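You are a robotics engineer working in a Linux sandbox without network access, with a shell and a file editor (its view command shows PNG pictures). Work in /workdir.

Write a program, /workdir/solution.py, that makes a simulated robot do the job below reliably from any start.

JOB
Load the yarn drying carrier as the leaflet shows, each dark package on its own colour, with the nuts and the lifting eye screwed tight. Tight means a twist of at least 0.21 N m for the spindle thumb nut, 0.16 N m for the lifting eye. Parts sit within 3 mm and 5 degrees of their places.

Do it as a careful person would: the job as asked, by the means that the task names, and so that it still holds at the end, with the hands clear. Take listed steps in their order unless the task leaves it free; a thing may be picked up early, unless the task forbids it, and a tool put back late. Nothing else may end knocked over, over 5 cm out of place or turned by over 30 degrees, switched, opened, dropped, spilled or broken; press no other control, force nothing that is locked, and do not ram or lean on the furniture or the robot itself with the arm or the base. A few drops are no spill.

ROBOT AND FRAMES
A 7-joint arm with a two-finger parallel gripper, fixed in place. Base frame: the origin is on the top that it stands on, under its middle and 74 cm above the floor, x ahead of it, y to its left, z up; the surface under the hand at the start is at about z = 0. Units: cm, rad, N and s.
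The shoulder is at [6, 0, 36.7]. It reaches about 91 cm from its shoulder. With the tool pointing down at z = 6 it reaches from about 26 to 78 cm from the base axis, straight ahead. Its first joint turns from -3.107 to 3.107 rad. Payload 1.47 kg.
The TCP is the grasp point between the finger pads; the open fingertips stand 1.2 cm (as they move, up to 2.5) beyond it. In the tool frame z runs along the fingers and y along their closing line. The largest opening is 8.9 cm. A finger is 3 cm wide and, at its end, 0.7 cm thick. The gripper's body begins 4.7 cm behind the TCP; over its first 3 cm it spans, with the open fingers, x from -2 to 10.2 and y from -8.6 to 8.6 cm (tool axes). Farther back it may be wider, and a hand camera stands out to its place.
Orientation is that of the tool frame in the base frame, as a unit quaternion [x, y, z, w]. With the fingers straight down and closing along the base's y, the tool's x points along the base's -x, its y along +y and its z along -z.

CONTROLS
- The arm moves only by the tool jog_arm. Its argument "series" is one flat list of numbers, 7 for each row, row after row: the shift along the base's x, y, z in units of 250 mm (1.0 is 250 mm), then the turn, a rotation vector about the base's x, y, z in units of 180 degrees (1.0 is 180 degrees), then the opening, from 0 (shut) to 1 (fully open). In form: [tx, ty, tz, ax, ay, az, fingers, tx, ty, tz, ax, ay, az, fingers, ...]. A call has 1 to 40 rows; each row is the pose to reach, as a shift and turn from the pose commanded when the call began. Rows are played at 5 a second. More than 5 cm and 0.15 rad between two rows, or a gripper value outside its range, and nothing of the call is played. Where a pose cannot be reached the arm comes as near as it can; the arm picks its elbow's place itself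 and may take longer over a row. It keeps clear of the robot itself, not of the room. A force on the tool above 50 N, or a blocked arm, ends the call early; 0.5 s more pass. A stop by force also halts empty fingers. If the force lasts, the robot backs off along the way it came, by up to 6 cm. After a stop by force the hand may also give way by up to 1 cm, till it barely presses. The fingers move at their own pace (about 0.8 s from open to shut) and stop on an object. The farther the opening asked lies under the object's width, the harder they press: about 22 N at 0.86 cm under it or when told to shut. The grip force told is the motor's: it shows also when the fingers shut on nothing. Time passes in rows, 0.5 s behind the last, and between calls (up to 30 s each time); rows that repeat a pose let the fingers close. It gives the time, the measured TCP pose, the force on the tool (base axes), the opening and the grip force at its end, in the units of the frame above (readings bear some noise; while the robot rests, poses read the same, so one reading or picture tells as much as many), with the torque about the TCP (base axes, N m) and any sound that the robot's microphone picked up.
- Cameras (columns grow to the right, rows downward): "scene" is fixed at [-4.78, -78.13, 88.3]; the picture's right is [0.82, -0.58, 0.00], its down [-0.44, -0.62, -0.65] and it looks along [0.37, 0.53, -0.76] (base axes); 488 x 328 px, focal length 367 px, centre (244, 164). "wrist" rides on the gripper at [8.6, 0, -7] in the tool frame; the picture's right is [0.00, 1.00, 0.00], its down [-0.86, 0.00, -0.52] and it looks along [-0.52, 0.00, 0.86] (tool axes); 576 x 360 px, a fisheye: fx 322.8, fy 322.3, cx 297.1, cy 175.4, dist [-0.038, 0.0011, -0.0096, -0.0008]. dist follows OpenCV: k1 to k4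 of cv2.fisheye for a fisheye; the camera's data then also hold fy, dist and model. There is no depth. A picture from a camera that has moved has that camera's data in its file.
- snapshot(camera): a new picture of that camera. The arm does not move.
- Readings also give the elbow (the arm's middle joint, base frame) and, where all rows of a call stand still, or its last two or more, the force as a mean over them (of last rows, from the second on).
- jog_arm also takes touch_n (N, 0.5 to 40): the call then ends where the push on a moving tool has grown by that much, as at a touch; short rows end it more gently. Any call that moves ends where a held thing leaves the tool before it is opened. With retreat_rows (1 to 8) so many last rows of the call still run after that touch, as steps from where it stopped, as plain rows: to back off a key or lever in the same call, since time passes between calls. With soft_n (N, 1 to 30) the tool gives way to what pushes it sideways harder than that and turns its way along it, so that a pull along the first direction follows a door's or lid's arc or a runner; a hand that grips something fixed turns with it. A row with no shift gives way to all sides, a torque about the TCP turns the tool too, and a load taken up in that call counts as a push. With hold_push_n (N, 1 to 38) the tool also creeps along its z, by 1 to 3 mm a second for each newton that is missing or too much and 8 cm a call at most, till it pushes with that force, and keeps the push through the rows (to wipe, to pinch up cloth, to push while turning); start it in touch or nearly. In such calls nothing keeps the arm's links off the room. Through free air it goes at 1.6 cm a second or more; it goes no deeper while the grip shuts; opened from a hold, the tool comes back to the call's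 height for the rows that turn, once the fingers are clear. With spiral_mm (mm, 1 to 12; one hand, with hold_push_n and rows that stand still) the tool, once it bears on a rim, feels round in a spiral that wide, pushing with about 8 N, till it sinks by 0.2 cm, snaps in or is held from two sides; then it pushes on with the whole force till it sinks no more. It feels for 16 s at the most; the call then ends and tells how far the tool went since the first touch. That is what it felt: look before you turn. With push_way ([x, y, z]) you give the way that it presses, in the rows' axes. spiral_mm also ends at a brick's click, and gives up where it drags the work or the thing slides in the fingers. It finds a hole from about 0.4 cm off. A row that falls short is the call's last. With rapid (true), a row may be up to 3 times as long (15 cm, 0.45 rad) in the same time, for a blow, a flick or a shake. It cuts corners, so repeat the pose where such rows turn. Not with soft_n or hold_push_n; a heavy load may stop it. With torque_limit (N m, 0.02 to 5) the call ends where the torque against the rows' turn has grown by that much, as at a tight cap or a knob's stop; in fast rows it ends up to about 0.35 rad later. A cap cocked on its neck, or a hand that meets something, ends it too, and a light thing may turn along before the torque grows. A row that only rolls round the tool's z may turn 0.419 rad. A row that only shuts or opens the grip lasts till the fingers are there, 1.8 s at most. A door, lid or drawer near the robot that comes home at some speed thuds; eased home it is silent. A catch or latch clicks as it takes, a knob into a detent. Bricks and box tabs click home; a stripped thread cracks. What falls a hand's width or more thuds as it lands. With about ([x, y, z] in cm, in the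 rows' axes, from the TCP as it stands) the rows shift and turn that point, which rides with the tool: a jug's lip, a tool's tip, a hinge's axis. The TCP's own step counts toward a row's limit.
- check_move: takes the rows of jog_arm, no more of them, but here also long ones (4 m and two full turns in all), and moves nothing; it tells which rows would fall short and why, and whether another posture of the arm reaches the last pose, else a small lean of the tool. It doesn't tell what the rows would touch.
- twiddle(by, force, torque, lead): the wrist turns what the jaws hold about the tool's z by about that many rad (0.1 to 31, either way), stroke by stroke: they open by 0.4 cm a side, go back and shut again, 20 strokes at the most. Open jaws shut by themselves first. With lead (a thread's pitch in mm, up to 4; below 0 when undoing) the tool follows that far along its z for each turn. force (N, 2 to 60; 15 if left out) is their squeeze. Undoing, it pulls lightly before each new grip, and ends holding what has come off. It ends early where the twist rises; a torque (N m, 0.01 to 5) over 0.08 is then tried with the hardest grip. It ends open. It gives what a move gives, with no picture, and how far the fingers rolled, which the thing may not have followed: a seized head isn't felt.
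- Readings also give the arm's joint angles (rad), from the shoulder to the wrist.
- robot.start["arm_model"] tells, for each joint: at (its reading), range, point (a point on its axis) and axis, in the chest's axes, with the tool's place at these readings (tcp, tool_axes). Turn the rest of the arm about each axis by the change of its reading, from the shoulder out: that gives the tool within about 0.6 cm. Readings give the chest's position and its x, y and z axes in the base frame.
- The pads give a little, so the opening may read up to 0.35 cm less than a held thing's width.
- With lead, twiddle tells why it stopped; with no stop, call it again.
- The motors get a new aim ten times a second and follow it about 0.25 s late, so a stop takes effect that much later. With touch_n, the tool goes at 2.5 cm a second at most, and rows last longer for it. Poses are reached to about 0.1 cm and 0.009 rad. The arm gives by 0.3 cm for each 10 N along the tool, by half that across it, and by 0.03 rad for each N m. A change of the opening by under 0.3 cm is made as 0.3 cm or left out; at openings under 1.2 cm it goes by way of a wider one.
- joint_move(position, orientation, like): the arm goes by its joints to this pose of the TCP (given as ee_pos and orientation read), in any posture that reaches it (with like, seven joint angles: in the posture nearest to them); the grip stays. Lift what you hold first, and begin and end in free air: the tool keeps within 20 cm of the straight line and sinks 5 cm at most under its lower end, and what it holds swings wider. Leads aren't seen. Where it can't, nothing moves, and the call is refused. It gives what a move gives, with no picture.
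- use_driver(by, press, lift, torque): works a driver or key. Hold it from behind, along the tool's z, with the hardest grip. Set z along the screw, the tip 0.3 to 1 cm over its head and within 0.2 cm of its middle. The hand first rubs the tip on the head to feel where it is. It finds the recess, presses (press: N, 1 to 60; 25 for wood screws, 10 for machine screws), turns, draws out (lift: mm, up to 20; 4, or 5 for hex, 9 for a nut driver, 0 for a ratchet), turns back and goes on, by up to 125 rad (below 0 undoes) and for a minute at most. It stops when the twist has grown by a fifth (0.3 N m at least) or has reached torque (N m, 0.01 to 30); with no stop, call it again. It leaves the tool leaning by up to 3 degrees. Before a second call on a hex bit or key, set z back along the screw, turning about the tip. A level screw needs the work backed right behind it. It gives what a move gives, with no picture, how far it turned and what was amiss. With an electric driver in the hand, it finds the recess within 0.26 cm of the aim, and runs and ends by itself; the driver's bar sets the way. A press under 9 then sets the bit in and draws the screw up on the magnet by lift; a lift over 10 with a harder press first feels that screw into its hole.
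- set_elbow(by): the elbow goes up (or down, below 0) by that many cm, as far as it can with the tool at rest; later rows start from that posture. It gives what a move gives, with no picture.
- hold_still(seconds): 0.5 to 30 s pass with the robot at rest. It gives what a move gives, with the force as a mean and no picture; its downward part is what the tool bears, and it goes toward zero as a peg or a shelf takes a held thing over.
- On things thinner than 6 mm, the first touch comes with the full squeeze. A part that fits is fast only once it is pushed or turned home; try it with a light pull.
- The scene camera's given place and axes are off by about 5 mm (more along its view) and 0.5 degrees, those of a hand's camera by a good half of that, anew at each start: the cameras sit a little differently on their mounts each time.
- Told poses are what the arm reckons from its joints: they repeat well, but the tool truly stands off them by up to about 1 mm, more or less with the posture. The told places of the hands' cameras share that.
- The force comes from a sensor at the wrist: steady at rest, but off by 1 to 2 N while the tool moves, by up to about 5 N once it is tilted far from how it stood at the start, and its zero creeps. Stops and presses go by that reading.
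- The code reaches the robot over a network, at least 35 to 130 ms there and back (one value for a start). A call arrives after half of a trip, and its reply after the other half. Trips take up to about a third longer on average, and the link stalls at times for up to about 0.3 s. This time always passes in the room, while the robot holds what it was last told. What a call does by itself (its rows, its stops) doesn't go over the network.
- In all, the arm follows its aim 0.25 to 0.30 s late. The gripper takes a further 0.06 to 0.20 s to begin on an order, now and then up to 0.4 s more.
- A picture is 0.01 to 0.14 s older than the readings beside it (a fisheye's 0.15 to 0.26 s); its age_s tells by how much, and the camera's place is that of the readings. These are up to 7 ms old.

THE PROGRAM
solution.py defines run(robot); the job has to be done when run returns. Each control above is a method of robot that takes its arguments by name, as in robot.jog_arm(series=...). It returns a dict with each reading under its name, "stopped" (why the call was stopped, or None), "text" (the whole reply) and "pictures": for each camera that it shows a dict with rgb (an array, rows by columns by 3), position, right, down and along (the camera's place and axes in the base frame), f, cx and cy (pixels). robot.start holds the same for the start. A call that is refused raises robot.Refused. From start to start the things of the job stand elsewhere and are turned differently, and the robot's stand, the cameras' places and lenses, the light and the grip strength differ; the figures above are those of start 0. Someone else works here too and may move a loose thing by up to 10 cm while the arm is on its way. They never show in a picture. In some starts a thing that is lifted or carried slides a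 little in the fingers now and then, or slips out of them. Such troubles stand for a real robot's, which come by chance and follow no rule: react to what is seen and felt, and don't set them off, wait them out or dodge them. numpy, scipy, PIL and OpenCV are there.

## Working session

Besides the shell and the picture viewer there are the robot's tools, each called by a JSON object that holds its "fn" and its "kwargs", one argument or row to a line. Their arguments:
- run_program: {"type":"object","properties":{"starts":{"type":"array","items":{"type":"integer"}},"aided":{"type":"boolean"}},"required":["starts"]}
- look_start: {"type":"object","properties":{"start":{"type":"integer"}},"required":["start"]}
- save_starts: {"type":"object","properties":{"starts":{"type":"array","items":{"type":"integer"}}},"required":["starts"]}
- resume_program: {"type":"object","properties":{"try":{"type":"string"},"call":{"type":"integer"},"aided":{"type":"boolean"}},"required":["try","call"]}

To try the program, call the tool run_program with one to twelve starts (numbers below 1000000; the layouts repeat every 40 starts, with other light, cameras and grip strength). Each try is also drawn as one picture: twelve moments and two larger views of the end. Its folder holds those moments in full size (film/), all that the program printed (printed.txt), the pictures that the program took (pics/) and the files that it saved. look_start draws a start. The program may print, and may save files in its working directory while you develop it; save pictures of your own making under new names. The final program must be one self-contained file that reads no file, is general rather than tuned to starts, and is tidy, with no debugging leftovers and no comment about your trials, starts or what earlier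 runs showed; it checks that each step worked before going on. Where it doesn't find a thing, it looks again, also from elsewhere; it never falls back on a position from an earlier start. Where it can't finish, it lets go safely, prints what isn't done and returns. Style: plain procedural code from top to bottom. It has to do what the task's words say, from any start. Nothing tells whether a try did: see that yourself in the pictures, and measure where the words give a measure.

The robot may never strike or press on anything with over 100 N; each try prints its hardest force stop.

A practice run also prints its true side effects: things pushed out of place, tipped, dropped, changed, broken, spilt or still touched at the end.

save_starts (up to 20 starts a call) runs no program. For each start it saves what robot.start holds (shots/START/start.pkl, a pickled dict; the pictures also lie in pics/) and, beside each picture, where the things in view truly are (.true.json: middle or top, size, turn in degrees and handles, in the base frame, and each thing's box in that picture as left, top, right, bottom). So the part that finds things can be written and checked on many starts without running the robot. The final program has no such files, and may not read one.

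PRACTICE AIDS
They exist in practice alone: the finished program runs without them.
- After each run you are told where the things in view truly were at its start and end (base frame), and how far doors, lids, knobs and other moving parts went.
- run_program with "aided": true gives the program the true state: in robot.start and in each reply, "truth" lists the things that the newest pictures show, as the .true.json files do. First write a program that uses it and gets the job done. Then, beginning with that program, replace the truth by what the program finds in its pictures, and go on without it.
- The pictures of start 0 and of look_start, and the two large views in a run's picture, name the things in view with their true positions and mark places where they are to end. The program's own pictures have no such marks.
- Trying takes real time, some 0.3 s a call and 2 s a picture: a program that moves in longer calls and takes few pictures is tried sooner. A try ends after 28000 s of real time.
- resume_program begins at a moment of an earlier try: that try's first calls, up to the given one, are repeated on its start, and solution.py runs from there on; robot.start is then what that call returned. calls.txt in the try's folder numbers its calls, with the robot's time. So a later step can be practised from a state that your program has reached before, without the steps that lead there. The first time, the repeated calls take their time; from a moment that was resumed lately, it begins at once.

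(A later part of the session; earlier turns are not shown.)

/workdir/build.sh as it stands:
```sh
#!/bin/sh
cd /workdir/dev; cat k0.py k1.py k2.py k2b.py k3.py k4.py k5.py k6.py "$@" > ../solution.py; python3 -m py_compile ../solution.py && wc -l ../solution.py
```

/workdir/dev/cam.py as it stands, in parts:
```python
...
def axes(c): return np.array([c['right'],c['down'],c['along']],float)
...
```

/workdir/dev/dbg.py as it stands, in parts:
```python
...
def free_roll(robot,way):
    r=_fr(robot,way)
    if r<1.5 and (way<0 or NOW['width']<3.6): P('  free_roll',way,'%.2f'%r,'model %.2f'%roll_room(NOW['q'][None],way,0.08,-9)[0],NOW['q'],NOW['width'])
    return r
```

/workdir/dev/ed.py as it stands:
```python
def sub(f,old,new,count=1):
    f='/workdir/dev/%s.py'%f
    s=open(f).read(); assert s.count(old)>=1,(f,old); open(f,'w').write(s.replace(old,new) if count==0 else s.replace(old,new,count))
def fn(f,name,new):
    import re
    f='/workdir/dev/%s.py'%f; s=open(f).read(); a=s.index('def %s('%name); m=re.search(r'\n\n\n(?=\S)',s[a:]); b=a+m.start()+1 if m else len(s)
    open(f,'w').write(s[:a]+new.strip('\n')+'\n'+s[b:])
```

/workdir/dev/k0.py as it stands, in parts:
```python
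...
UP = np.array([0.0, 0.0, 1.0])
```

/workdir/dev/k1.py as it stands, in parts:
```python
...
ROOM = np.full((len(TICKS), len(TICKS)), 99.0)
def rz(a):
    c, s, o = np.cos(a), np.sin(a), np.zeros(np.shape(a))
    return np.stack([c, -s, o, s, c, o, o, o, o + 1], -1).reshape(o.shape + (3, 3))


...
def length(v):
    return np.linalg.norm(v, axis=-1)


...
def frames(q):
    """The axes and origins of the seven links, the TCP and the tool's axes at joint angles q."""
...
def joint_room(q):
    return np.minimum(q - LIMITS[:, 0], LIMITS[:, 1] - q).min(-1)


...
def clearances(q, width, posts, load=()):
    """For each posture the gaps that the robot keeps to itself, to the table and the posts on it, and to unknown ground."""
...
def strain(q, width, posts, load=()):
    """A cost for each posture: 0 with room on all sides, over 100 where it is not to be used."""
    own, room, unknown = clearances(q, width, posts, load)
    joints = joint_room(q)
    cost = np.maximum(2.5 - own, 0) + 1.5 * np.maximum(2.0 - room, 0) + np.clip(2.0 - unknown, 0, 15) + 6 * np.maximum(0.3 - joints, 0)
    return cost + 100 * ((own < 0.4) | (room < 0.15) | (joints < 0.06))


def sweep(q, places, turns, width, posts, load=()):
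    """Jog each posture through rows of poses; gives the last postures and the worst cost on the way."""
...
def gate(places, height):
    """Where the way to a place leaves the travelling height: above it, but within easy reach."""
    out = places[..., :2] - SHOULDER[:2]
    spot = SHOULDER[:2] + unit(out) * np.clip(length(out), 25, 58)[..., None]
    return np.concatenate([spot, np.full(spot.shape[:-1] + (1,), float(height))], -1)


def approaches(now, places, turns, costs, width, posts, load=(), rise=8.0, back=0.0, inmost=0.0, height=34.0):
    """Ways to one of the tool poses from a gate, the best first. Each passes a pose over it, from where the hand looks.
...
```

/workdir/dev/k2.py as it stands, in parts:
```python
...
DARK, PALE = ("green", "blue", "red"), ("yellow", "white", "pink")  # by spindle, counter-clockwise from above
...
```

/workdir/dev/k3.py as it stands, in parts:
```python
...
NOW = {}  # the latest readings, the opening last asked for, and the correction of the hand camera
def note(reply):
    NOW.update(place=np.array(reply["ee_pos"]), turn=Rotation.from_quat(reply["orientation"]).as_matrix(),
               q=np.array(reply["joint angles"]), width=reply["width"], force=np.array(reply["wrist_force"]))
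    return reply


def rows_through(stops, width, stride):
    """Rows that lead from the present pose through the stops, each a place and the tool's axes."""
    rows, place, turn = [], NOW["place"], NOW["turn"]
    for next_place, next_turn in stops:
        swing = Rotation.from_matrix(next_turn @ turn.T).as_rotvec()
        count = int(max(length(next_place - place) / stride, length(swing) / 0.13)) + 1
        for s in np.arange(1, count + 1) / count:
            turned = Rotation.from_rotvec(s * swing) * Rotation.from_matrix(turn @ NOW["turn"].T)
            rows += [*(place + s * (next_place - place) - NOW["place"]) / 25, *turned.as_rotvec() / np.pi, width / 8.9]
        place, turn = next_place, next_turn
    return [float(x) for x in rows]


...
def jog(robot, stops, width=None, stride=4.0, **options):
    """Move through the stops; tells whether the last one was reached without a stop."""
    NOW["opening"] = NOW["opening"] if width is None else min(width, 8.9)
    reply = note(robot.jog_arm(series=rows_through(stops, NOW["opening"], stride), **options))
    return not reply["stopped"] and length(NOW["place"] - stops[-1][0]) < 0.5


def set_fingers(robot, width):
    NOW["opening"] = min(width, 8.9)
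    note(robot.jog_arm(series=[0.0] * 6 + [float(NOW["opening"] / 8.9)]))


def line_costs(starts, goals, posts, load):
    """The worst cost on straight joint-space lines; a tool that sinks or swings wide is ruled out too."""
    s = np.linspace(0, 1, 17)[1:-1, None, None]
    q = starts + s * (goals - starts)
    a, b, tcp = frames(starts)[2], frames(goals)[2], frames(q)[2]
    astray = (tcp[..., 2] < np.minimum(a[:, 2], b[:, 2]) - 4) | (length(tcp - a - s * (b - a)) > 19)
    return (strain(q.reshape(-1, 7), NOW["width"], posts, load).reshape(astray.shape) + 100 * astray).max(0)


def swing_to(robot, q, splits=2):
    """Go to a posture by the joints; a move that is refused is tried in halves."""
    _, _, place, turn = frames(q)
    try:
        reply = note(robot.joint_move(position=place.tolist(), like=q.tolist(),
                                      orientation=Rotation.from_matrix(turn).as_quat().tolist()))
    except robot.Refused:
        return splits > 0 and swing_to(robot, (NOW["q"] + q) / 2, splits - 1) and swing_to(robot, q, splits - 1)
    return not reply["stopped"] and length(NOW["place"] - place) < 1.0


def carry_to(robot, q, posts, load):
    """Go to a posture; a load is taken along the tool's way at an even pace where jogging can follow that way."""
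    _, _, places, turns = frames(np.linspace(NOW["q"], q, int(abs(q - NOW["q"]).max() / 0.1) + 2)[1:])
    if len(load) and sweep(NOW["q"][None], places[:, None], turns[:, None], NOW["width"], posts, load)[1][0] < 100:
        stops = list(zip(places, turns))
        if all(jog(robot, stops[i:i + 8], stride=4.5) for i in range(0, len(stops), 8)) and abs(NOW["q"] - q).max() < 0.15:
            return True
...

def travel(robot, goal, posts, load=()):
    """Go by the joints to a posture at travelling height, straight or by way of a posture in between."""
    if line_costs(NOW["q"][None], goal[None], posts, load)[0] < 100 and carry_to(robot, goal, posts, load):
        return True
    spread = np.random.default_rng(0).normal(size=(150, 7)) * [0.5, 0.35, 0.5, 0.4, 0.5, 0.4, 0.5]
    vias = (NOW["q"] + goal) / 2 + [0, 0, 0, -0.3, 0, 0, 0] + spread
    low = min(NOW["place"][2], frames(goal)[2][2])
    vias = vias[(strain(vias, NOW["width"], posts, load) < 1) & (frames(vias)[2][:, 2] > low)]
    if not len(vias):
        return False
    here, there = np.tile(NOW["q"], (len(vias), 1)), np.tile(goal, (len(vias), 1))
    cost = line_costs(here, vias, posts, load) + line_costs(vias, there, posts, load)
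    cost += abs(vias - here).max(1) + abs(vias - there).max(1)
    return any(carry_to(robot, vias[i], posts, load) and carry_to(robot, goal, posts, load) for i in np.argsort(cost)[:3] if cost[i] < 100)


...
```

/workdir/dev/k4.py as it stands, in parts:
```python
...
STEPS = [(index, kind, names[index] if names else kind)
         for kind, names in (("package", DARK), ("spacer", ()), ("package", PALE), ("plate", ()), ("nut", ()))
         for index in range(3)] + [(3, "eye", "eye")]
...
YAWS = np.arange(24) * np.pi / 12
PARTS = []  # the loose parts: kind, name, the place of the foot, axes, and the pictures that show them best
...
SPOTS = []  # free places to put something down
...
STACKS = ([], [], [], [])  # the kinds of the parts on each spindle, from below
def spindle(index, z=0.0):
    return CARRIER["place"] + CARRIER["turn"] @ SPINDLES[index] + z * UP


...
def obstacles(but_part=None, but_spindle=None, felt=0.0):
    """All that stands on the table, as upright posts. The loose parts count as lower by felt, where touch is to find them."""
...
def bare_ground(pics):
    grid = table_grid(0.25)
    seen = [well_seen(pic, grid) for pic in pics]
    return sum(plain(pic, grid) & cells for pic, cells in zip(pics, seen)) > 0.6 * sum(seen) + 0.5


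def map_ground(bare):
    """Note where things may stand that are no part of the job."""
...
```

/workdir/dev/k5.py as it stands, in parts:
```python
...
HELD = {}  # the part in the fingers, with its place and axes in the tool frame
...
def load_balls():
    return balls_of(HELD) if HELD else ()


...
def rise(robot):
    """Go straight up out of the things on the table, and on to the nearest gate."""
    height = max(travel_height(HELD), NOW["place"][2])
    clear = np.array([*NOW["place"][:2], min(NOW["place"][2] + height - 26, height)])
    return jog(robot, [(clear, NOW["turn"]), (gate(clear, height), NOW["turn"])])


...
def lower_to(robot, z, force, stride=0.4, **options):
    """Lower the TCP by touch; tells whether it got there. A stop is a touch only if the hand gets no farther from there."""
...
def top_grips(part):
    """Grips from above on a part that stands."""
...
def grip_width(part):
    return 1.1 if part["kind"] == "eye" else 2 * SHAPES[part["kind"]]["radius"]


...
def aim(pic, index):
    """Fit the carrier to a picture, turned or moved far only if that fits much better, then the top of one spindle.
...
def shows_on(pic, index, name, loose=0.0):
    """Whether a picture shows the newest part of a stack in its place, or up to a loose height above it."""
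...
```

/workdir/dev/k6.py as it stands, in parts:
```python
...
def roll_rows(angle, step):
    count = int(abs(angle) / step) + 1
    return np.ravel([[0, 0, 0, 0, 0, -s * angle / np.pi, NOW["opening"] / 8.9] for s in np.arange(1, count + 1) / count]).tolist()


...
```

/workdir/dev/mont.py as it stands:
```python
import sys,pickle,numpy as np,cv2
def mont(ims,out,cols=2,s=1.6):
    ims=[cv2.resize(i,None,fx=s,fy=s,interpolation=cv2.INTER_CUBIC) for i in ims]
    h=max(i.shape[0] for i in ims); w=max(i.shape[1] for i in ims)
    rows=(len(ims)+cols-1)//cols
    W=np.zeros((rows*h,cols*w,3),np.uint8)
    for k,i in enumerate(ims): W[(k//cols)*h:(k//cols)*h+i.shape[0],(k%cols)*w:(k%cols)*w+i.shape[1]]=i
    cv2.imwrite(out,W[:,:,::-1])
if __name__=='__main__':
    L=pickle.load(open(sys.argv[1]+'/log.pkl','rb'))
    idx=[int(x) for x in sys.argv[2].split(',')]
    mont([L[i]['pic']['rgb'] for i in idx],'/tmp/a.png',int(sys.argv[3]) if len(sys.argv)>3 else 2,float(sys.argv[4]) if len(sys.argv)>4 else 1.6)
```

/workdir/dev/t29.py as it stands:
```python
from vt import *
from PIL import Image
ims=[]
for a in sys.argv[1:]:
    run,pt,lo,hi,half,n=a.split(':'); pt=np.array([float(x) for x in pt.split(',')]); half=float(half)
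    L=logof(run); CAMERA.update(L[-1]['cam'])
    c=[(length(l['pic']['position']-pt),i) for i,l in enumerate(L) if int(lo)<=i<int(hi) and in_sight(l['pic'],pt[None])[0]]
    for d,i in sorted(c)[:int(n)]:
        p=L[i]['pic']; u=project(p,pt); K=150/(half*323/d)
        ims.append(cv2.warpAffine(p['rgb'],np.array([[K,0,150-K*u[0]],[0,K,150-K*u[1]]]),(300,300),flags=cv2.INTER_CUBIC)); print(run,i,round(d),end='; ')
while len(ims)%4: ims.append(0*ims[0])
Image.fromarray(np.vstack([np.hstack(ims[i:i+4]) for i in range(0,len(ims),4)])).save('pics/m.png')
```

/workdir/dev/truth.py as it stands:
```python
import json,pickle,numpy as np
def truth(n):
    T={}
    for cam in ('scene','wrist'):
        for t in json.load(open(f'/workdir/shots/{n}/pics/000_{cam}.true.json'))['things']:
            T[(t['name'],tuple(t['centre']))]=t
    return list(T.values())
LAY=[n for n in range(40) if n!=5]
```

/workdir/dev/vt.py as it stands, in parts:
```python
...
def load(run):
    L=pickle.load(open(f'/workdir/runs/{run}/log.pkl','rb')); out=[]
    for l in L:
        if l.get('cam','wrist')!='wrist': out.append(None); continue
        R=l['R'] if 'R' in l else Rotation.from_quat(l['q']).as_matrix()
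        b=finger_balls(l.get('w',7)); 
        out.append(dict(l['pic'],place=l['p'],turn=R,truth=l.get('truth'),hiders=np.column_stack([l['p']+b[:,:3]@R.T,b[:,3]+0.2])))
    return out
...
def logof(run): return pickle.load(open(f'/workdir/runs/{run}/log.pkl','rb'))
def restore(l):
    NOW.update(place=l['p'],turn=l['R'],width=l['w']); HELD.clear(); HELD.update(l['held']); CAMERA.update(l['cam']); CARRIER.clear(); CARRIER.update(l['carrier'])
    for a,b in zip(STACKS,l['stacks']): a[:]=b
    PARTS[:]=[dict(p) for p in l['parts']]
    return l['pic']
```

```bash
cd /workdir; cat > dev/t36.py <<'E'
from vt import *
L=logof('033_start82'); l=L[-1]; restore(l)
pics=[x['pic'] for x in L[-13:-1]]; SPOTS[:]=l['spots']
map_ground(bare_ground(pics))
nut=min(PARTS,key=lambda p:length(p['place']-[20.4,-21.1,.5])); PARTS[:]=[p for p in PARTS if p is not nut]
HELD.update(kind='nut',name='nut',place=np.array([0,0,2.62]),turn=np.diag([-1.,1,-1]),width=3.1)
def why(a,b):
    s=np.linspace(0,1,17)[1:-1,None]; q=a+s*(b-a); A,B,t=frames(a)[2],frames(b)[2],frames(q)[2]
    own,room,unk=clearances(q,3.1,obstacles(),load_balls())
    return 'sink %.1f wide %.1f own %.1f room %.1f jr %.2f'%((min(A[2],B[2])-t[:,2]).max(),length(t-A-s*(B-A)).max(),own.min(),room.min(),joint_room(q).min())
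for q0 in ([-1.47,-0.85,0.39,2.64,0.31,1.32,0.55],):
    NOW.update(q=np.array(q0),width=3.1); NOW['place']=frames(NOW['q'])[2]
    turns=rz(YAWS)@HELD['turn'].T
    ways=approaches(NOW['q'],spindle(0,17)-turns@HELD['place'],turns,0*YAWS,4.4,obstacles(but_spindle=0),rise=3.3,back=3.5)
    print(len(ways))
    for w in ways[:1]+ways[4:40:8]: print(w['high'],'%.1f'%w['cost'],why(NOW['q'],w['high']))
    import types
    def carry_to(robot,q,posts,load): print('  carry',q); return True
    for w in ways[:1]+ways[4:40:8]: print(travel(None,w['high'],obstacles(),load_balls()))
E
python3 dev/t36.py; awk '/> do_step 0 nut/{f=1} f' runs/033_start82/trace.txt | tail -22 | grep -E "REFUSED|short|snap" | tail -3
```

```text
124
[ 2.07 -1.51 -0.78  2.55 -0.85  1.92 -1.5 ] 2.2 sink -1.5 wide 7.6 own -8.7 room 14.2 jr 0.52
[ 1.82 -1.33 -0.77  2.58 -0.76  1.74 -1.18] 2.3 sink -1.3 wide 6.6 own -7.7 room 13.7 jr 0.52
[ 1.8  -1.08 -0.65  2.62 -0.56  1.51  2.8 ] 2.3 sink -0.8 wide 8.7 own -6.8 room 13.7 jr 0.39
[ 2.27 -1.44 -0.78  2.57 -0.81  1.85  2.91] 2.4 sink -1.4 wide 8.4 own -8.4 room 14.2 jr 0.29
[ 2.11 -1.41 -0.78  2.57 -0.8   1.82  1.19] 2.5 sink -1.4 wide 7.7 own -8.3 room 14.3 jr 0.52
[ 2.22 -1.62 -0.77  2.54 -0.89  2.03 -1.64] 2.6 sink -1.6 wide 8.2 own -9.1 room 14.5 jr 0.46
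False
False
False
False
False
False
```

```bash
cd /workdir; cat > dev/t37.py <<'E'
from vt import *
import glob,os
pairs=[]
for run in ['033_start82','033_start75','033_start86','032_start63','032_start49','033_start74','033_start84']:
    L=logof(run); l=[x for x in L if x['parts'] and len(x['parts'])>12][0]; restore(l); HELD.clear(); ROOM[:]=99
    q=np.array([1.29,-0.54,-1.06,2.23,-0.49,1.24,-2.66])
    for (index,kind,name) in STEPS[:15]:
        c=[p for p in PARTS if p['name']==name]
        if not c: continue
        part=c[index%len(c)]; part['pics']=[]
        P,T,C=top_grips(part); w=approaches(q,P,T,C,grip_width(part)+1.3,obstacles(but_part=part),inmost=22)
        if not w: continue
        pairs.append((q,w[0]['high'])); q=w[0]['high']
        turns=rz(YAWS)@w[0]['turn']; w=approaches(q,np.tile(spindle(index,18),(24,1)),turns,0*YAWS,6,obstacles(but_spindle=index),rise=6,back=3.5)
        if not w: continue
        pairs.append((q,w[0]['high'])); q=w[0]['high']
pickle.dump(pairs,open('/workdir/dev/pairs.pkl','wb')); print(len(pairs))
E
time python3 dev/t37.py; cat > dev/t38.py <<'E'
from vt import *
pairs=pickle.load(open('/workdir/dev/pairs.pkl','rb')); NOW['width']=5
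posts=obstacles(); load=[[0,0,2.6,2.5]]
bad=[(a,b) for a,b in pairs if line_costs(a[None],b[None],posts,load)[0]>=100]
print('straight fails',len(bad),'of',len(pairs))
def old(a,b):
    spread = np.random.default_rng(0).normal(size=(150, 7)) * [0.5, 0.35, 0.5, 0.4, 0.5, 0.4, 0.5]
    return (a+b)/2+[0,0,0,-.3,0,0,0]+spread
def new(n,k):
    def f(a,b):
        ch=np.random.default_rng(0); mid=(a+b)/2
        neutral=np.array([mid[0],0,mid[2],1.9,0,1.25,mid[6]])
        return mid+ch.random((n,1))*(neutral-mid)+ch.normal(size=(n,7))*np.array([0.5, 0.35, 0.5, 0.4, 0.5, 0.4, 0.5])*k
    return f
for nm,f in (('old',old),('n150',new(150,1)),('n150 .6',new(150,.6)),('n400',new(400,1))):
    t=time.time(); fails=0; cs=[]
    for a,b in bad:
        v=f(a,b); low=min(frames(a)[2][2],frames(b)[2][2]); v=v[(strain(v,5,posts,load)<1)&(frames(v)[2][:,2]>low)]
        c=line_costs(np.tile(a,(len(v),1)),v,posts,load)+line_costs(v,np.tile(b,(len(v),1)),posts,load) if len(v) else np.array([999])
        fails+=c.min()>=100; cs.append((c<100).sum())
        if c.min()>=100 and nm=='n400': print(a,b)
    print(nm,fails,np.percentile(cs,[10,50]),'%.2f s each'%((time.time()-t)/len(bad)))
E
python3 dev/t38.py
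```

```text
208
straight fails 45 of 208
old 0 [11.8 40. ] 0.13 s each
n150 0 [18. 28.] 0.10 s each
n150 .6 0 [19.2 50. ] 0.15 s each
n400 0 [51.6 80. ] 0.33 s each
real	2m28.402s
user	2m2.351s
sys	0m25.898s
```

```bash
cd /workdir; cat >> dev/t38.py <<'E'
print('hard')
a=np.array([-1.47,-0.85,0.39,2.64,0.31,1.32,0.55])
hard=[(a,np.array(b)) for b in ([2.07,-1.51,-0.78,2.55,-0.85,1.92,-1.5],[1.82,-1.33,-0.77,2.58,-0.76,1.74,-1.18],[1.8,-1.08,-0.65,2.62,-0.56,1.51,2.8],[2.27,-1.44,-0.78,2.57,-0.81,1.85,2.91],[1.29,-0.54,-1.06,2.23,-0.49,1.24,-2.66])]
def legs(a,b):
    s=np.linspace(0,1,17)[1:-1,None]; q=a+s*(b-a); A,B,t=frames(a)[2],frames(b)[2],frames(q)[2]
    own,room,unk=clearances(q,3.1,obstacles(),load)
    return 'sink %.1f wide %.1f own %.1f room %.1f jr %.2f'%((min(A[2],B[2])-t[:,2]).max(),length(t-A-s*(B-A)).max(),own.min(),room.min(),joint_room(q).min())
for a,b in hard:
  print(legs(a,b))
  for nm,f in (('old',old),('n150',new(150,1)),('n150 .6',new(150,.6)),('n400',new(400,1)),('n400 1.5',new(400,1.5))):
        v=f(a,b); low=min(frames(a)[2][2],frames(b)[2][2]); v=v[(strain(v,5,posts,load)<1)&(frames(v)[2][:,2]>low)]
        c1=line_costs(np.tile(a,(len(v),1)),v,posts,load); c2=line_costs(v,np.tile(b,(len(v),1)),posts,load)
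        print('  ',nm,len(v),(c1<100).sum(),(c2<100).sum(),(c1+c2<100).sum(),end=';')
  print()
E
python3 dev/t38.py | tail -11
```

```text
hard
sink -1.5 wide 7.6 own -8.7 room 28.9 jr 0.52
   old 91 0 81 0;   n150 91 0 86 0;   n150 .6 113 0 113 0;   n400 228 1 216 0;   n400 1.5 175 4 135 0;
sink -1.3 wide 6.6 own -7.7 room 28.9 jr 0.52
   old 84 1 76 0;   n150 87 1 81 0;   n150 .6 105 0 105 0;   n400 215 1 204 0;   n400 1.5 166 4 132 0;
sink -0.8 wide 8.7 own -6.8 room 28.9 jr 0.39
   old 85 1 79 0;   n150 82 1 76 0;   n150 .6 101 0 100 0;   n400 208 1 188 0;   n400 1.5 156 4 115 0;
sink -1.4 wide 8.3 own -8.4 room 28.9 jr 0.29
   old 91 0 80 0;   n150 90 0 84 0;   n150 .6 114 0 114 0;   n400 230 1 211 0;   n400 1.5 170 3 130 0;
sink -1.0 wide 6.9 own -4.8 room 28.9 jr 0.54
   old 85 1 81 0;   n150 75 3 69 2;   n150 .6 94 0 94 0;   n400 209 2 199 2;   n400 1.5 166 6 142 4;
```

```bash
cd /workdir/dev; cat > /tmp/p.py <<'E'
from ed import *
fn('k3','line_costs','''
def line_costs(starts, goals, posts, load):
    """The length of straight joint-space lines plus their worst cost; a tool that sinks or swings wide is ruled out too."""
    s = np.linspace(0, 1, 17)[1:-1, None, None]
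    q = starts + s * (goals - starts)
    a, b, tcp = frames(starts)[2], frames(goals)[2], frames(q)[2]
    astray = (tcp[..., 2] < np.minimum(a[:, 2], b[:, 2]) - 4) | (length(tcp - a - s * (b - a)) > 19)
    worst = (strain(q.reshape(-1, 7), NOW["width"], posts, load).reshape(astray.shape) + 100 * astray).max(0)
    return worst + abs(goals - starts).max(1)


def detour(start, goal, posts, load, seed):
    """One or two postures in between, with the arm more upright, and then the goal; none if no such way is found."""
    chance = np.random.default_rng(seed)
    vias = start + chance.random((300, 1)) * (goal - start)
    vias += chance.random((300, 1)) * ([0, 0, 0, 1.9, 0, 1.25, 0] - vias) * [0, 1, 0, 1, 1, 1, 0] + 0.35 * chance.normal(size=(300, 7))
    vias = vias[(strain(vias, NOW["width"], posts, load) < 1) & (frames(vias)[2][:, 2] > frames(np.array([start, goal]))[2][:, 2].min())]
    if not len(vias):
        return []
    out, home = line_costs(start[None], vias, posts, load), line_costs(vias, goal[None], posts, load)
    if (out + home).min() < 100:
        return [vias[np.argmin(out + home)], goal]
    first, second = (chance.choice(np.flatnonzero(cost < cost.min() + 50), 400) for cost in (out, home))
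    cost = out[first] + line_costs(vias[first], vias[second], posts, load) + home[second]
    return [vias[first[cost.argmin()]], vias[second[cost.argmin()]], goal] if cost.min() < 100 else []
''')
fn('k3','travel','''
def travel(robot, goal, posts, load=()):
    """Go by the joints to a posture at travelling height, straight or by a detour."""
    if line_costs(NOW["q"][None], goal[None], posts, load)[0] < 100 and carry_to(robot, goal, posts, load):
        return True
    for seed in range(3):
        stops = detour(NOW["q"], goal, posts, load, seed)
        if stops and all(carry_to(robot, q, posts, load) for q in stops):
            return True
    return False
''')
sub('k3','''def rows_through(stops, width, stride):
    """Rows that lead from the present pose through the stops, each a place and the tool's axes."""''','''def rows_through(stops, width, stride):
    """Rows that lead from the present pose through the stops, each a place and the tool's axes, as far as one call goes."""''')
sub('k3','return [float(x) for x in rows]','return [float(x) for x in rows[:7 * 40]]')
E
PYTHONPATH=. python3 /tmp/p.py; cd ..; cat > dev/t38.py <<'E'
from vt import *
pairs=pickle.load(open('/workdir/dev/pairs.pkl','rb')); NOW['width']=5
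posts=obstacles(); load=[[0,0,2.6,2.5]]
bad=[(a,b) for a,b in pairs if line_costs(a[None],b[None],posts,load)[0]>=100]
a=np.array([-1.47,-0.85,0.39,2.64,0.31,1.32,0.55])
hard=[(a,np.array(b)) for b in ([2.07,-1.51,-0.78,2.55,-0.85,1.92,-1.5],[1.82,-1.33,-0.77,2.58,-0.76,1.74,-1.18],[1.8,-1.08,-0.65,2.62,-0.56,1.51,2.8],[2.27,-1.44,-0.78,2.57,-0.81,1.85,2.91],[1.29,-0.54,-1.06,2.23,-0.49,1.24,-2.66])]
t=time.time(); print([len(detour(a,b,posts,load,0)) for a,b in bad],time.time()-t)
print([[len(detour(a,b,posts,load,s)) for s in range(3)] for a,b in hard]); print(detour(*hard[0],posts,load,0))
ch=np.random.default_rng(1); r=[]
for _ in range(150):
    a,b=pairs[ch.integers(len(pairs))][1],pairs[ch.integers(len(pairs))][1]
    r.append(1 if line_costs(a[None],b[None],posts,load)[0]<100 else max(len(detour(a,b,posts,load,0)),0) or -len(detour(a,b,posts,load,1)))
print(np.unique(r,return_counts=True))
E
python3 dev/t38.py
```

```text
[2, 2, 2, 2, 2, 2, 2, 2, 2, 2, 2, 2, 2, 2, 2, 2, 2, 2, 2, 2, 2, 2, 2, 2, 2, 2, 2, 2, 2, 2, 2, 2, 2, 2, 2, 2, 2, 2, 2, 2, 2, 2, 2, 2, 2] 12.837676525115967
[[2, 2, 2], [2, 2, 2], [2, 2, 2], [2, 2, 2], [2, 2, 2]]
[array([-1.14, -0.17,  0.64,  1.64, -0.07,  1.36,  0.51]), array([ 2.07, -1.51, -0.78,  2.55, -0.85,  1.92, -1.5 ])]
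(array([1, 2]), array([103,  47]))
```

```bash
cd /workdir; cat > dev/e10.py <<'E'


def run(robot):
    np.set_printoptions(precision=2,suppress=True,linewidth=200)
    note(robot.start); NOW['opening']=8.9; rise(robot)
    def st(n): print(n,NOW['place'],NOW['q'],'own %.1f'%clearances(NOW['q'][None],NOW['width'],obstacles())[0][0],'jr %.2f'%joint_room(NOW['q']))
    print(travel(robot,np.array([-1.47,-0.85,0.39,2.64,0.31,1.32,0.55]),obstacles())); st('wedged')
    print(travel(robot,np.array([2.07,-1.51,-0.78,2.55,-0.85,1.92,-1.5]),obstacles())); st('other')
    q=np.array([0.15,-0.61,-0.07,2.98,-0.06,0.77,-1.7]); _,_,p,R=frames(q); top=gate(p,34)
    way=[p+s*(top-p) for s in np.linspace(0,1,9)[1:]]
    high,_=sweep(q[None],[w[None] for w in way],[R[None]]*len(way),4.4,obstacles())
    print(travel(robot,high[0],obstacles())); jog(robot,[(p+5*UP,R)],4.4); lower_to(robot,p[2],8); st('on')
    set_fingers(robot,3.0)
    for opt in (dict(torque_limit=0.12,soft_n=2),dict(torque_limit=0.12),{},dict(torque_limit=0.12,soft_n=2)):
        f=free_roll(robot,1); print('free',f)
        r=note(robot.jog_arm(series=roll_rows(f,0.25),**opt)); print(r['stopped']); st('rolled')
        print(robot.check_move(series=roll_rows(1.5,0.3))['text'][:300])
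        b=free_roll(robot,-1); r=note(robot.jog_arm(series=roll_rows(-b,0.4))); print(b,r['stopped']); st('back')
E
./build.sh e10.py
```

```text
1666 ../solution.py
```

{"fn": "run_program", "kwargs": {
  "starts": [86],
  "aided": true
}}

```text
start 86: the program ran to its end; ended at 51 s after 30 calls; force stops 0; side effects: none; picture: runs/035_start86/film.png
truly, at the start (base frame, cm): drying carrier middle [26.9, 7.8, 9.2], turned -87.0 degrees; red yarn package middle [49.8, 39.9, 2.9], turned 72.0 degrees; pink yarn package middle [19.8, 39.4, 3.4], turned 157.0 degrees; package spacer middle [38.3, -14.2, 1.1], turned 163.0 degrees; top plate middle [26.9, -15.2, 1.1], turned 36.0 degrees; green yarn package middle [20.5, 28.0, 3.4], turned -90.0 degrees; yellow yarn package middle [30.0, 28.0, 3.4], turned -90.0 degrees; package spacer middle [34.2, -40.0, 0.6], turned -24.0 degrees; top plate middle [26.8, -24.0, 1.1], turned -159.0 degrees; blue yarn package middle [30.0, 44.0, 3.4], turned -90.0 degrees; white yarn package middle [39.5, 44.0, 3.4], turned -90.0 degrees; package spacer middle [39.5, -26.2, 1.1], turned -90.0 degrees; top plate middle [26.2, -35.4, 0.6], turned 15.0 degrees; spindle thumb nut middle [20.5, -9.8, 1.4], turned -90.0 degrees; spindle thumb nut middle [20.5, -18.0, 1.4], turned -90.0 degrees; spindle thumb nut middle [20.5, -26.2, 1.4], turned -90.0 degrees
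truly, at the end (base frame, cm): drying carrier middle [26.9, 7.8, 9.2], turned -87.0 degrees; red yarn package middle [49.8, 39.9, 2.9], turned 72.0 degrees; pink yarn package middle [19.8, 39.4, 3.4], turned 157.0 degrees; package spacer middle [38.3, -14.2, 1.1], turned 163.0 degrees; top plate middle [26.9, -15.2, 1.1], turned 36.0 degrees; green yarn package middle [20.5, 28.0, 3.4], turned -90.0 degrees; yellow yarn package middle [30.0, 28.0, 3.4], turned -90.0 degrees; package spacer middle [34.2, -40.0, 0.6], turned -24.0 degrees; top plate middle [26.8, -24.0, 1.1], turned -159.0 degrees; blue yarn package middle [30.0, 44.0, 3.4], turned -90.0 degrees; white yarn package middle [39.5, 44.0, 3.4], turned -90.0 degrees; package spacer middle [39.5, -26.2, 1.1], turned -90.0 degrees; top plate middle [26.2, -35.4, 0.6], turned 15.0 degrees; spindle thumb nut middle [20.5, -9.8, 1.4], turned -90.0 degrees; spindle thumb nut middle [20.5, -18.0, 1.4], turned -90.0 degrees; spindle thumb nut middle [20.5, -26.2, 1.4], turned -90.0 degrees
True
wedged [ 20.8  -21.26  33.8 ] [-1.42 -0.84  0.36  2.64  0.28  1.31  0.59] own -0.1 jr 0.51
True
other [26.45 14.69 34.15] [ 2.01 -1.45 -0.78  2.56 -0.82  1.86 -1.55] own 10.4 jr 0.57
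True
on [30.47  2.28 19.87] [ 0.18 -0.62 -0.1   2.99 -0.09  0.76 -1.68] own 3.9 jr 0.17
free 4.199999999999999
stopped in row 15: the arm was blocked (arm near the robot's body); the commanded pose is now the measured one
rolled [30.5   2.29 19.82] [-0.36 -0.67  0.55  2.96  0.45  0.84  1.08] own -0.0 jr 0.20
every row is in reach
4.199999999999999 None
back [30.46  2.31 19.86] [ 0.4  -0.64 -0.38  2.98 -0.31  0.79 -2.57] own 3.6 jr 0.18
free 4.199999999999999
None
rolled [30.47  2.25 19.8 ] [-0.35 -0.67  0.53  2.96  0.44  0.83  1.09] own 0.2 jr 0.19
every row is in reach
4.199999999999999 None
back [30.48  2.31 19.8 ] [ 0.43 -0.65 -0.42  2.98 -0.35  0.8  -2.54] own 3.6 jr 0.18
free 4.199999999999999
None
rolled [30.49  2.26 19.79] [-0.34 -0.66  0.51  2.96  0.42  0.83  1.11] own 0.6 jr 0.20
every row is in reach
4.199999999999999 None
back [30.46  2.3  19.82] [ 0.43 -0.65 -0.41  2.98 -0.34  0.8  -2.55] own 3.6 jr 0.18
free 4.199999999999999
None
rolled [30.52  2.31 19.85] [-0.3  -0.65  0.48  2.96  0.39  0.82  1.13] own 1.1 jr 0.20
every row is in reach
4.199999999999999 None
back [30.47  2.31 19.84] [ 0.45 -0.66 -0.44  2.97 -0.36  0.8  -2.53] own 3.6 jr 0.18
```

```bash
cd /workdir; cat > dev/t39.py <<'E'
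from vt import *
import glob,re,os,collections
_fit=fit; LAST=[0]
def fit(*a,**k):
    r=_fit(*a,**k); LAST[0]=r; return r
import vt; vt.fit=fit
res=collections.defaultdict(list)
order=['package','spacer','package','plate','nut']
for run in sorted(glob.glob('/workdir/runs/033_*')):
    tr=open(run+'/trace.txt').read(); run=os.path.basename(run); L=logof(run)
    for m in re.finditer(r'snap (\d+) .*\n(?:.*< aim.*\n)?.*fit shows_on.*\n\s*< shows_on \{ \} (\d) (\w+).*= (\w+)',tr):
        i=int(m[2]); 
        if i==3: continue
        pic=restore(L[int(m[1])]); 
        if 'aim' in m[0]: aim(pic,i)
        n=len(STACKS[i]); names=[DARK[i],'spacer',PALE[i],'plate','nut']
        if run=='033_start77' and i==1 and n>=4:
            if n==5: continue
            n=3
        if run=='033_start86' and n==5 and i==1: continue
        for k in (n-1,n,n+1):
            if 1<=k<=5:
                STACKS[i][:]=order[:k]; r=shows_on(pic,i,names[k-1]); res[(names[n-1],names[k-1])].append((r,LAST[0][2]))
for k,v in sorted(res.items()):
    v=np.array(v,float); print(k,len(v),'said yes',int(v[:,0].sum()),'q',np.percentile(v[:,1],[0,10,50,100]), 'q of yes',np.sort(v[v[:,0]>0,1])[[0,-1]] if v[:,0].any() else '')
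E
python3 dev/t39.py
```

```text
('blue', 'blue') 12 said yes 12 q [0.75 0.76 0.79 0.84] q of yes [0.75 0.84]
('blue', 'spacer') 12 said yes 0 q [0.45 0.48 0.52 0.62] q of yes 
('green', 'green') 14 said yes 12 q [0.64 0.65 0.75 0.81] q of yes [0.66 0.81]
('green', 'spacer') 14 said yes 0 q [0.41 0.44 0.52 0.6 ] q of yes 
('nut', 'nut') 39 said yes 35 q [0.47 0.54 0.88 0.96] q of yes [0.54 0.96]
('nut', 'plate') 39 said yes 10 q [0.4  0.43 0.49 0.61] q of yes [0.43 0.55]
('pink', 'pink') 12 said yes 12 q [0.65 0.67 0.73 0.78] q of yes [0.65 0.78]
('pink', 'plate') 12 said yes 0 q [0.34 0.35 0.42 0.52] q of yes 
('pink', 'spacer') 12 said yes 0 q [0.27 0.3  0.33 0.39] q of yes 
('plate', 'nut') 35 said yes 0 q [0.32 0.35 0.4  0.47] q of yes 
('plate', 'pink') 12 said yes 0 q [0.46 0.48 0.52 0.61] q of yes 
('plate', 'plate') 35 said yes 35 q [0.55 0.6  0.66 0.76] q of yes [0.55 0.76]
('plate', 'white') 11 said yes 1 q [0.4  0.41 0.5  0.58] q of yes [0.43 0.43]
('plate', 'yellow') 12 said yes 0 q [0.37 0.45 0.49 0.6 ] q of yes 
('red', 'red') 12 said yes 12 q [0.71 0.72 0.75 0.78] q of yes [0.71 0.78]
('red', 'spacer') 12 said yes 0 q [0.46 0.48 0.56 0.62] q of yes 
('spacer', 'blue') 12 said yes 0 q [0.43 0.47 0.5  0.53] q of yes 
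('spacer', 'green') 12 said yes 0 q [0.39 0.42 0.51 0.55] q of yes 
('spacer', 'pink') 12 said yes 0 q [0.21 0.23 0.28 0.34] q of yes 
('spacer', 'red') 12 said yes 0 q [0.42 0.43 0.51 0.53] q of yes 
('spacer', 'spacer') 36 said yes 36 q [0.71 0.81 0.87 0.93] q of yes [0.71 0.93]
('spacer', 'white') 12 said yes 0 q [0.21 0.22 0.26 0.33] q of yes 
('spacer', 'yellow') 12 said yes 0 q [0.23 0.24 0.26 0.32] q of yes 
('white', 'plate') 13 said yes 9 q [0.33 0.4  0.47 0.58] q of yes [0.43 0.58]
('white', 'spacer') 13 said yes 0 q [0.25 0.3  0.34 0.55] q of yes 
('white', 'white') 13 said yes 13 q [0.67 0.68 0.72 0.83] q of yes [0.67 0.83]
('yellow', 'plate') 12 said yes 0 q [0.29 0.33 0.43 0.46] q of yes 
('yellow', 'spacer') 12 said yes 0 q [0.28 0.3  0.34 0.38] q of yes 
('yellow', 'yellow') 12 said yes 12 q [0.59 0.63 0.71 0.75] q of yes [0.59 0.75]
```

```bash
cd /workdir; grep -n "snap" runs/033_start77/trace.txt | sed -n '45,50p;70,75p' | cut -c1-60 | tr '\n' ' '; python3 dev/t29.py 033_start77:30.3,1.9,1.6:45:200:4.5:8; python3 - <<'E'
import pickle
L=pickle.load(open('/workdir/runs/033_start77/log.pkl','rb'))
print([t for t in L[55]['truth'] if 'plate' in t['name']])
E
```

```text
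346:   snap 44 [ 22.05 -39.33  34.55] 347:   snap 45 [ 44.38 -18.16  34.53] 348:   snap 46 [46.51 12.53 34.61] 349:   snap 47 [27.46 36.61 34.53] 350:   snap 48 [29.46 35.33 34.55] 351:   snap 49 [47.15 10.29 34.58] 375:   snap 69 [ 10.5  -27.6   34.57] 381:    snap 70 [31.23 12.06 34.62] 391:   snap 71 [ 26.67 -15.46  10.78] 403:    snap 72 [27.96 22.54 22.68] 410:    snap 73 [27.93 22.7  24.31] 419:   snap 74 [ 25.14 -10.9   11.47] 033_start77 74 24; 033_start77 71 26; 033_start77 80 28; 033_start77 81 32; 033_start77 77 33; 033_start77 78 33; 033_start77 75 35; 033_start77 79 35; [{'name': 'top plate', 'centre': [30.3, 1.9, 1.6], 'size': [5.3, 5.0, 1.2], 'yaw': 62.0, 'tilt': 163, 'foot_top_z': [0.0, 3.1]}, {'name': 'top plate', 'centre': [18.2, 20.4, 16.4], 'size': [5.3, 5.0, 1.2], 'yaw': -75.0, 'tilt': 0, 'foot_top_z': [15.8, 17.0]}, {'name': 'top plate', 'centre': [26.7, -15.4, 1.1], 'size': [5.3, 5.0, 1.2], 'yaw': 67.0, 'tilt': 0, 'foot_top_z': [0.5, 1.7]}]
```

View /workdir/pics/m.png

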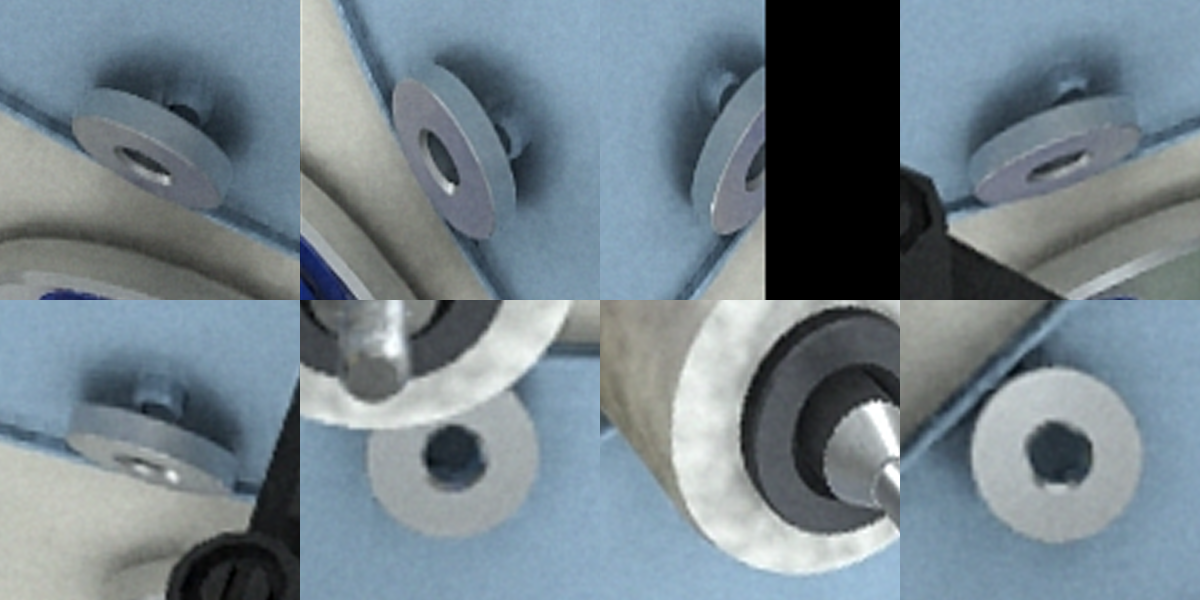

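```bash
cd /workdir; ls; ls dev; wc -l dev/k*.py; cat build.sh; cat dev/ed.py
```

```text
__pycache__
build.sh
dev
pics
runs
shots
solution.py
start0
base.py
cam.py
ck.py
dbg.py
e1.py
e10.py
e2.py
e3.py
e4.py
e5.py
e6.py
e7.py
e8.py
e9.py
ed.py
feas.py
held.pkl
held2.pkl
held3.pkl
ik.py
k0.py
k1.py
k2.py
k2b.py
k3.py
k4.py
k5.py
k6.py
kin.py
mont.py
old
ov.py
pairs.pkl
re.pkl
t1.py
t10.py
t11.py
t12.py
t13.py
t14.py
t15.py
t16.py
t17.py
t18.py
t19.py
t2.py
t20.py
t21.py
t22.py
t23.py
t24.py
t25.py
t26.py
t27.py
t28.py
t29.py
t3.py
t30.py
t31.py
t32.py
t33.py
t34.py
t35.py
t36.py
t37.py
t38.py
t39.py
t4.py
t5.py
t6.py
t7.py
t8.py
t9.py
truth.py
vt.py
    9 dev/k0.py
  240 dev/k1.py
  289 dev/k2.py
  131 dev/k2b.py
  118 dev/k3.py
  255 dev/k4.py
  407 dev/k5.py
  199 dev/k6.py
   19 dev/kin.py
 1667 total
#!/bin/sh
cd /workdir/dev; cat k0.py k1.py k2.py k2b.py k3.py k4.py k5.py k6.py "$@" > ../solution.py; python3 -m py_compile ../solution.py && wc -l ../solution.py
def sub(f,old,new,count=1):
    f='/workdir/dev/%s.py'%f
    s=open(f).read(); assert s.count(old)>=1,(f,old); open(f,'w').write(s.replace(old,new) if count==0 else s.replace(old,new,count))
def fn(f,name,new):
    import re
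    f='/workdir/dev/%s.py'%f; s=open(f).read(); a=s.index('def %s('%name); m=re.search(r'\n\n\n(?=\S)',s[a:]); b=a+m.start()+1 if m else len(s)
    open(f,'w').write(s[:a]+new.strip('\n')+'\n'+s[b:])
```

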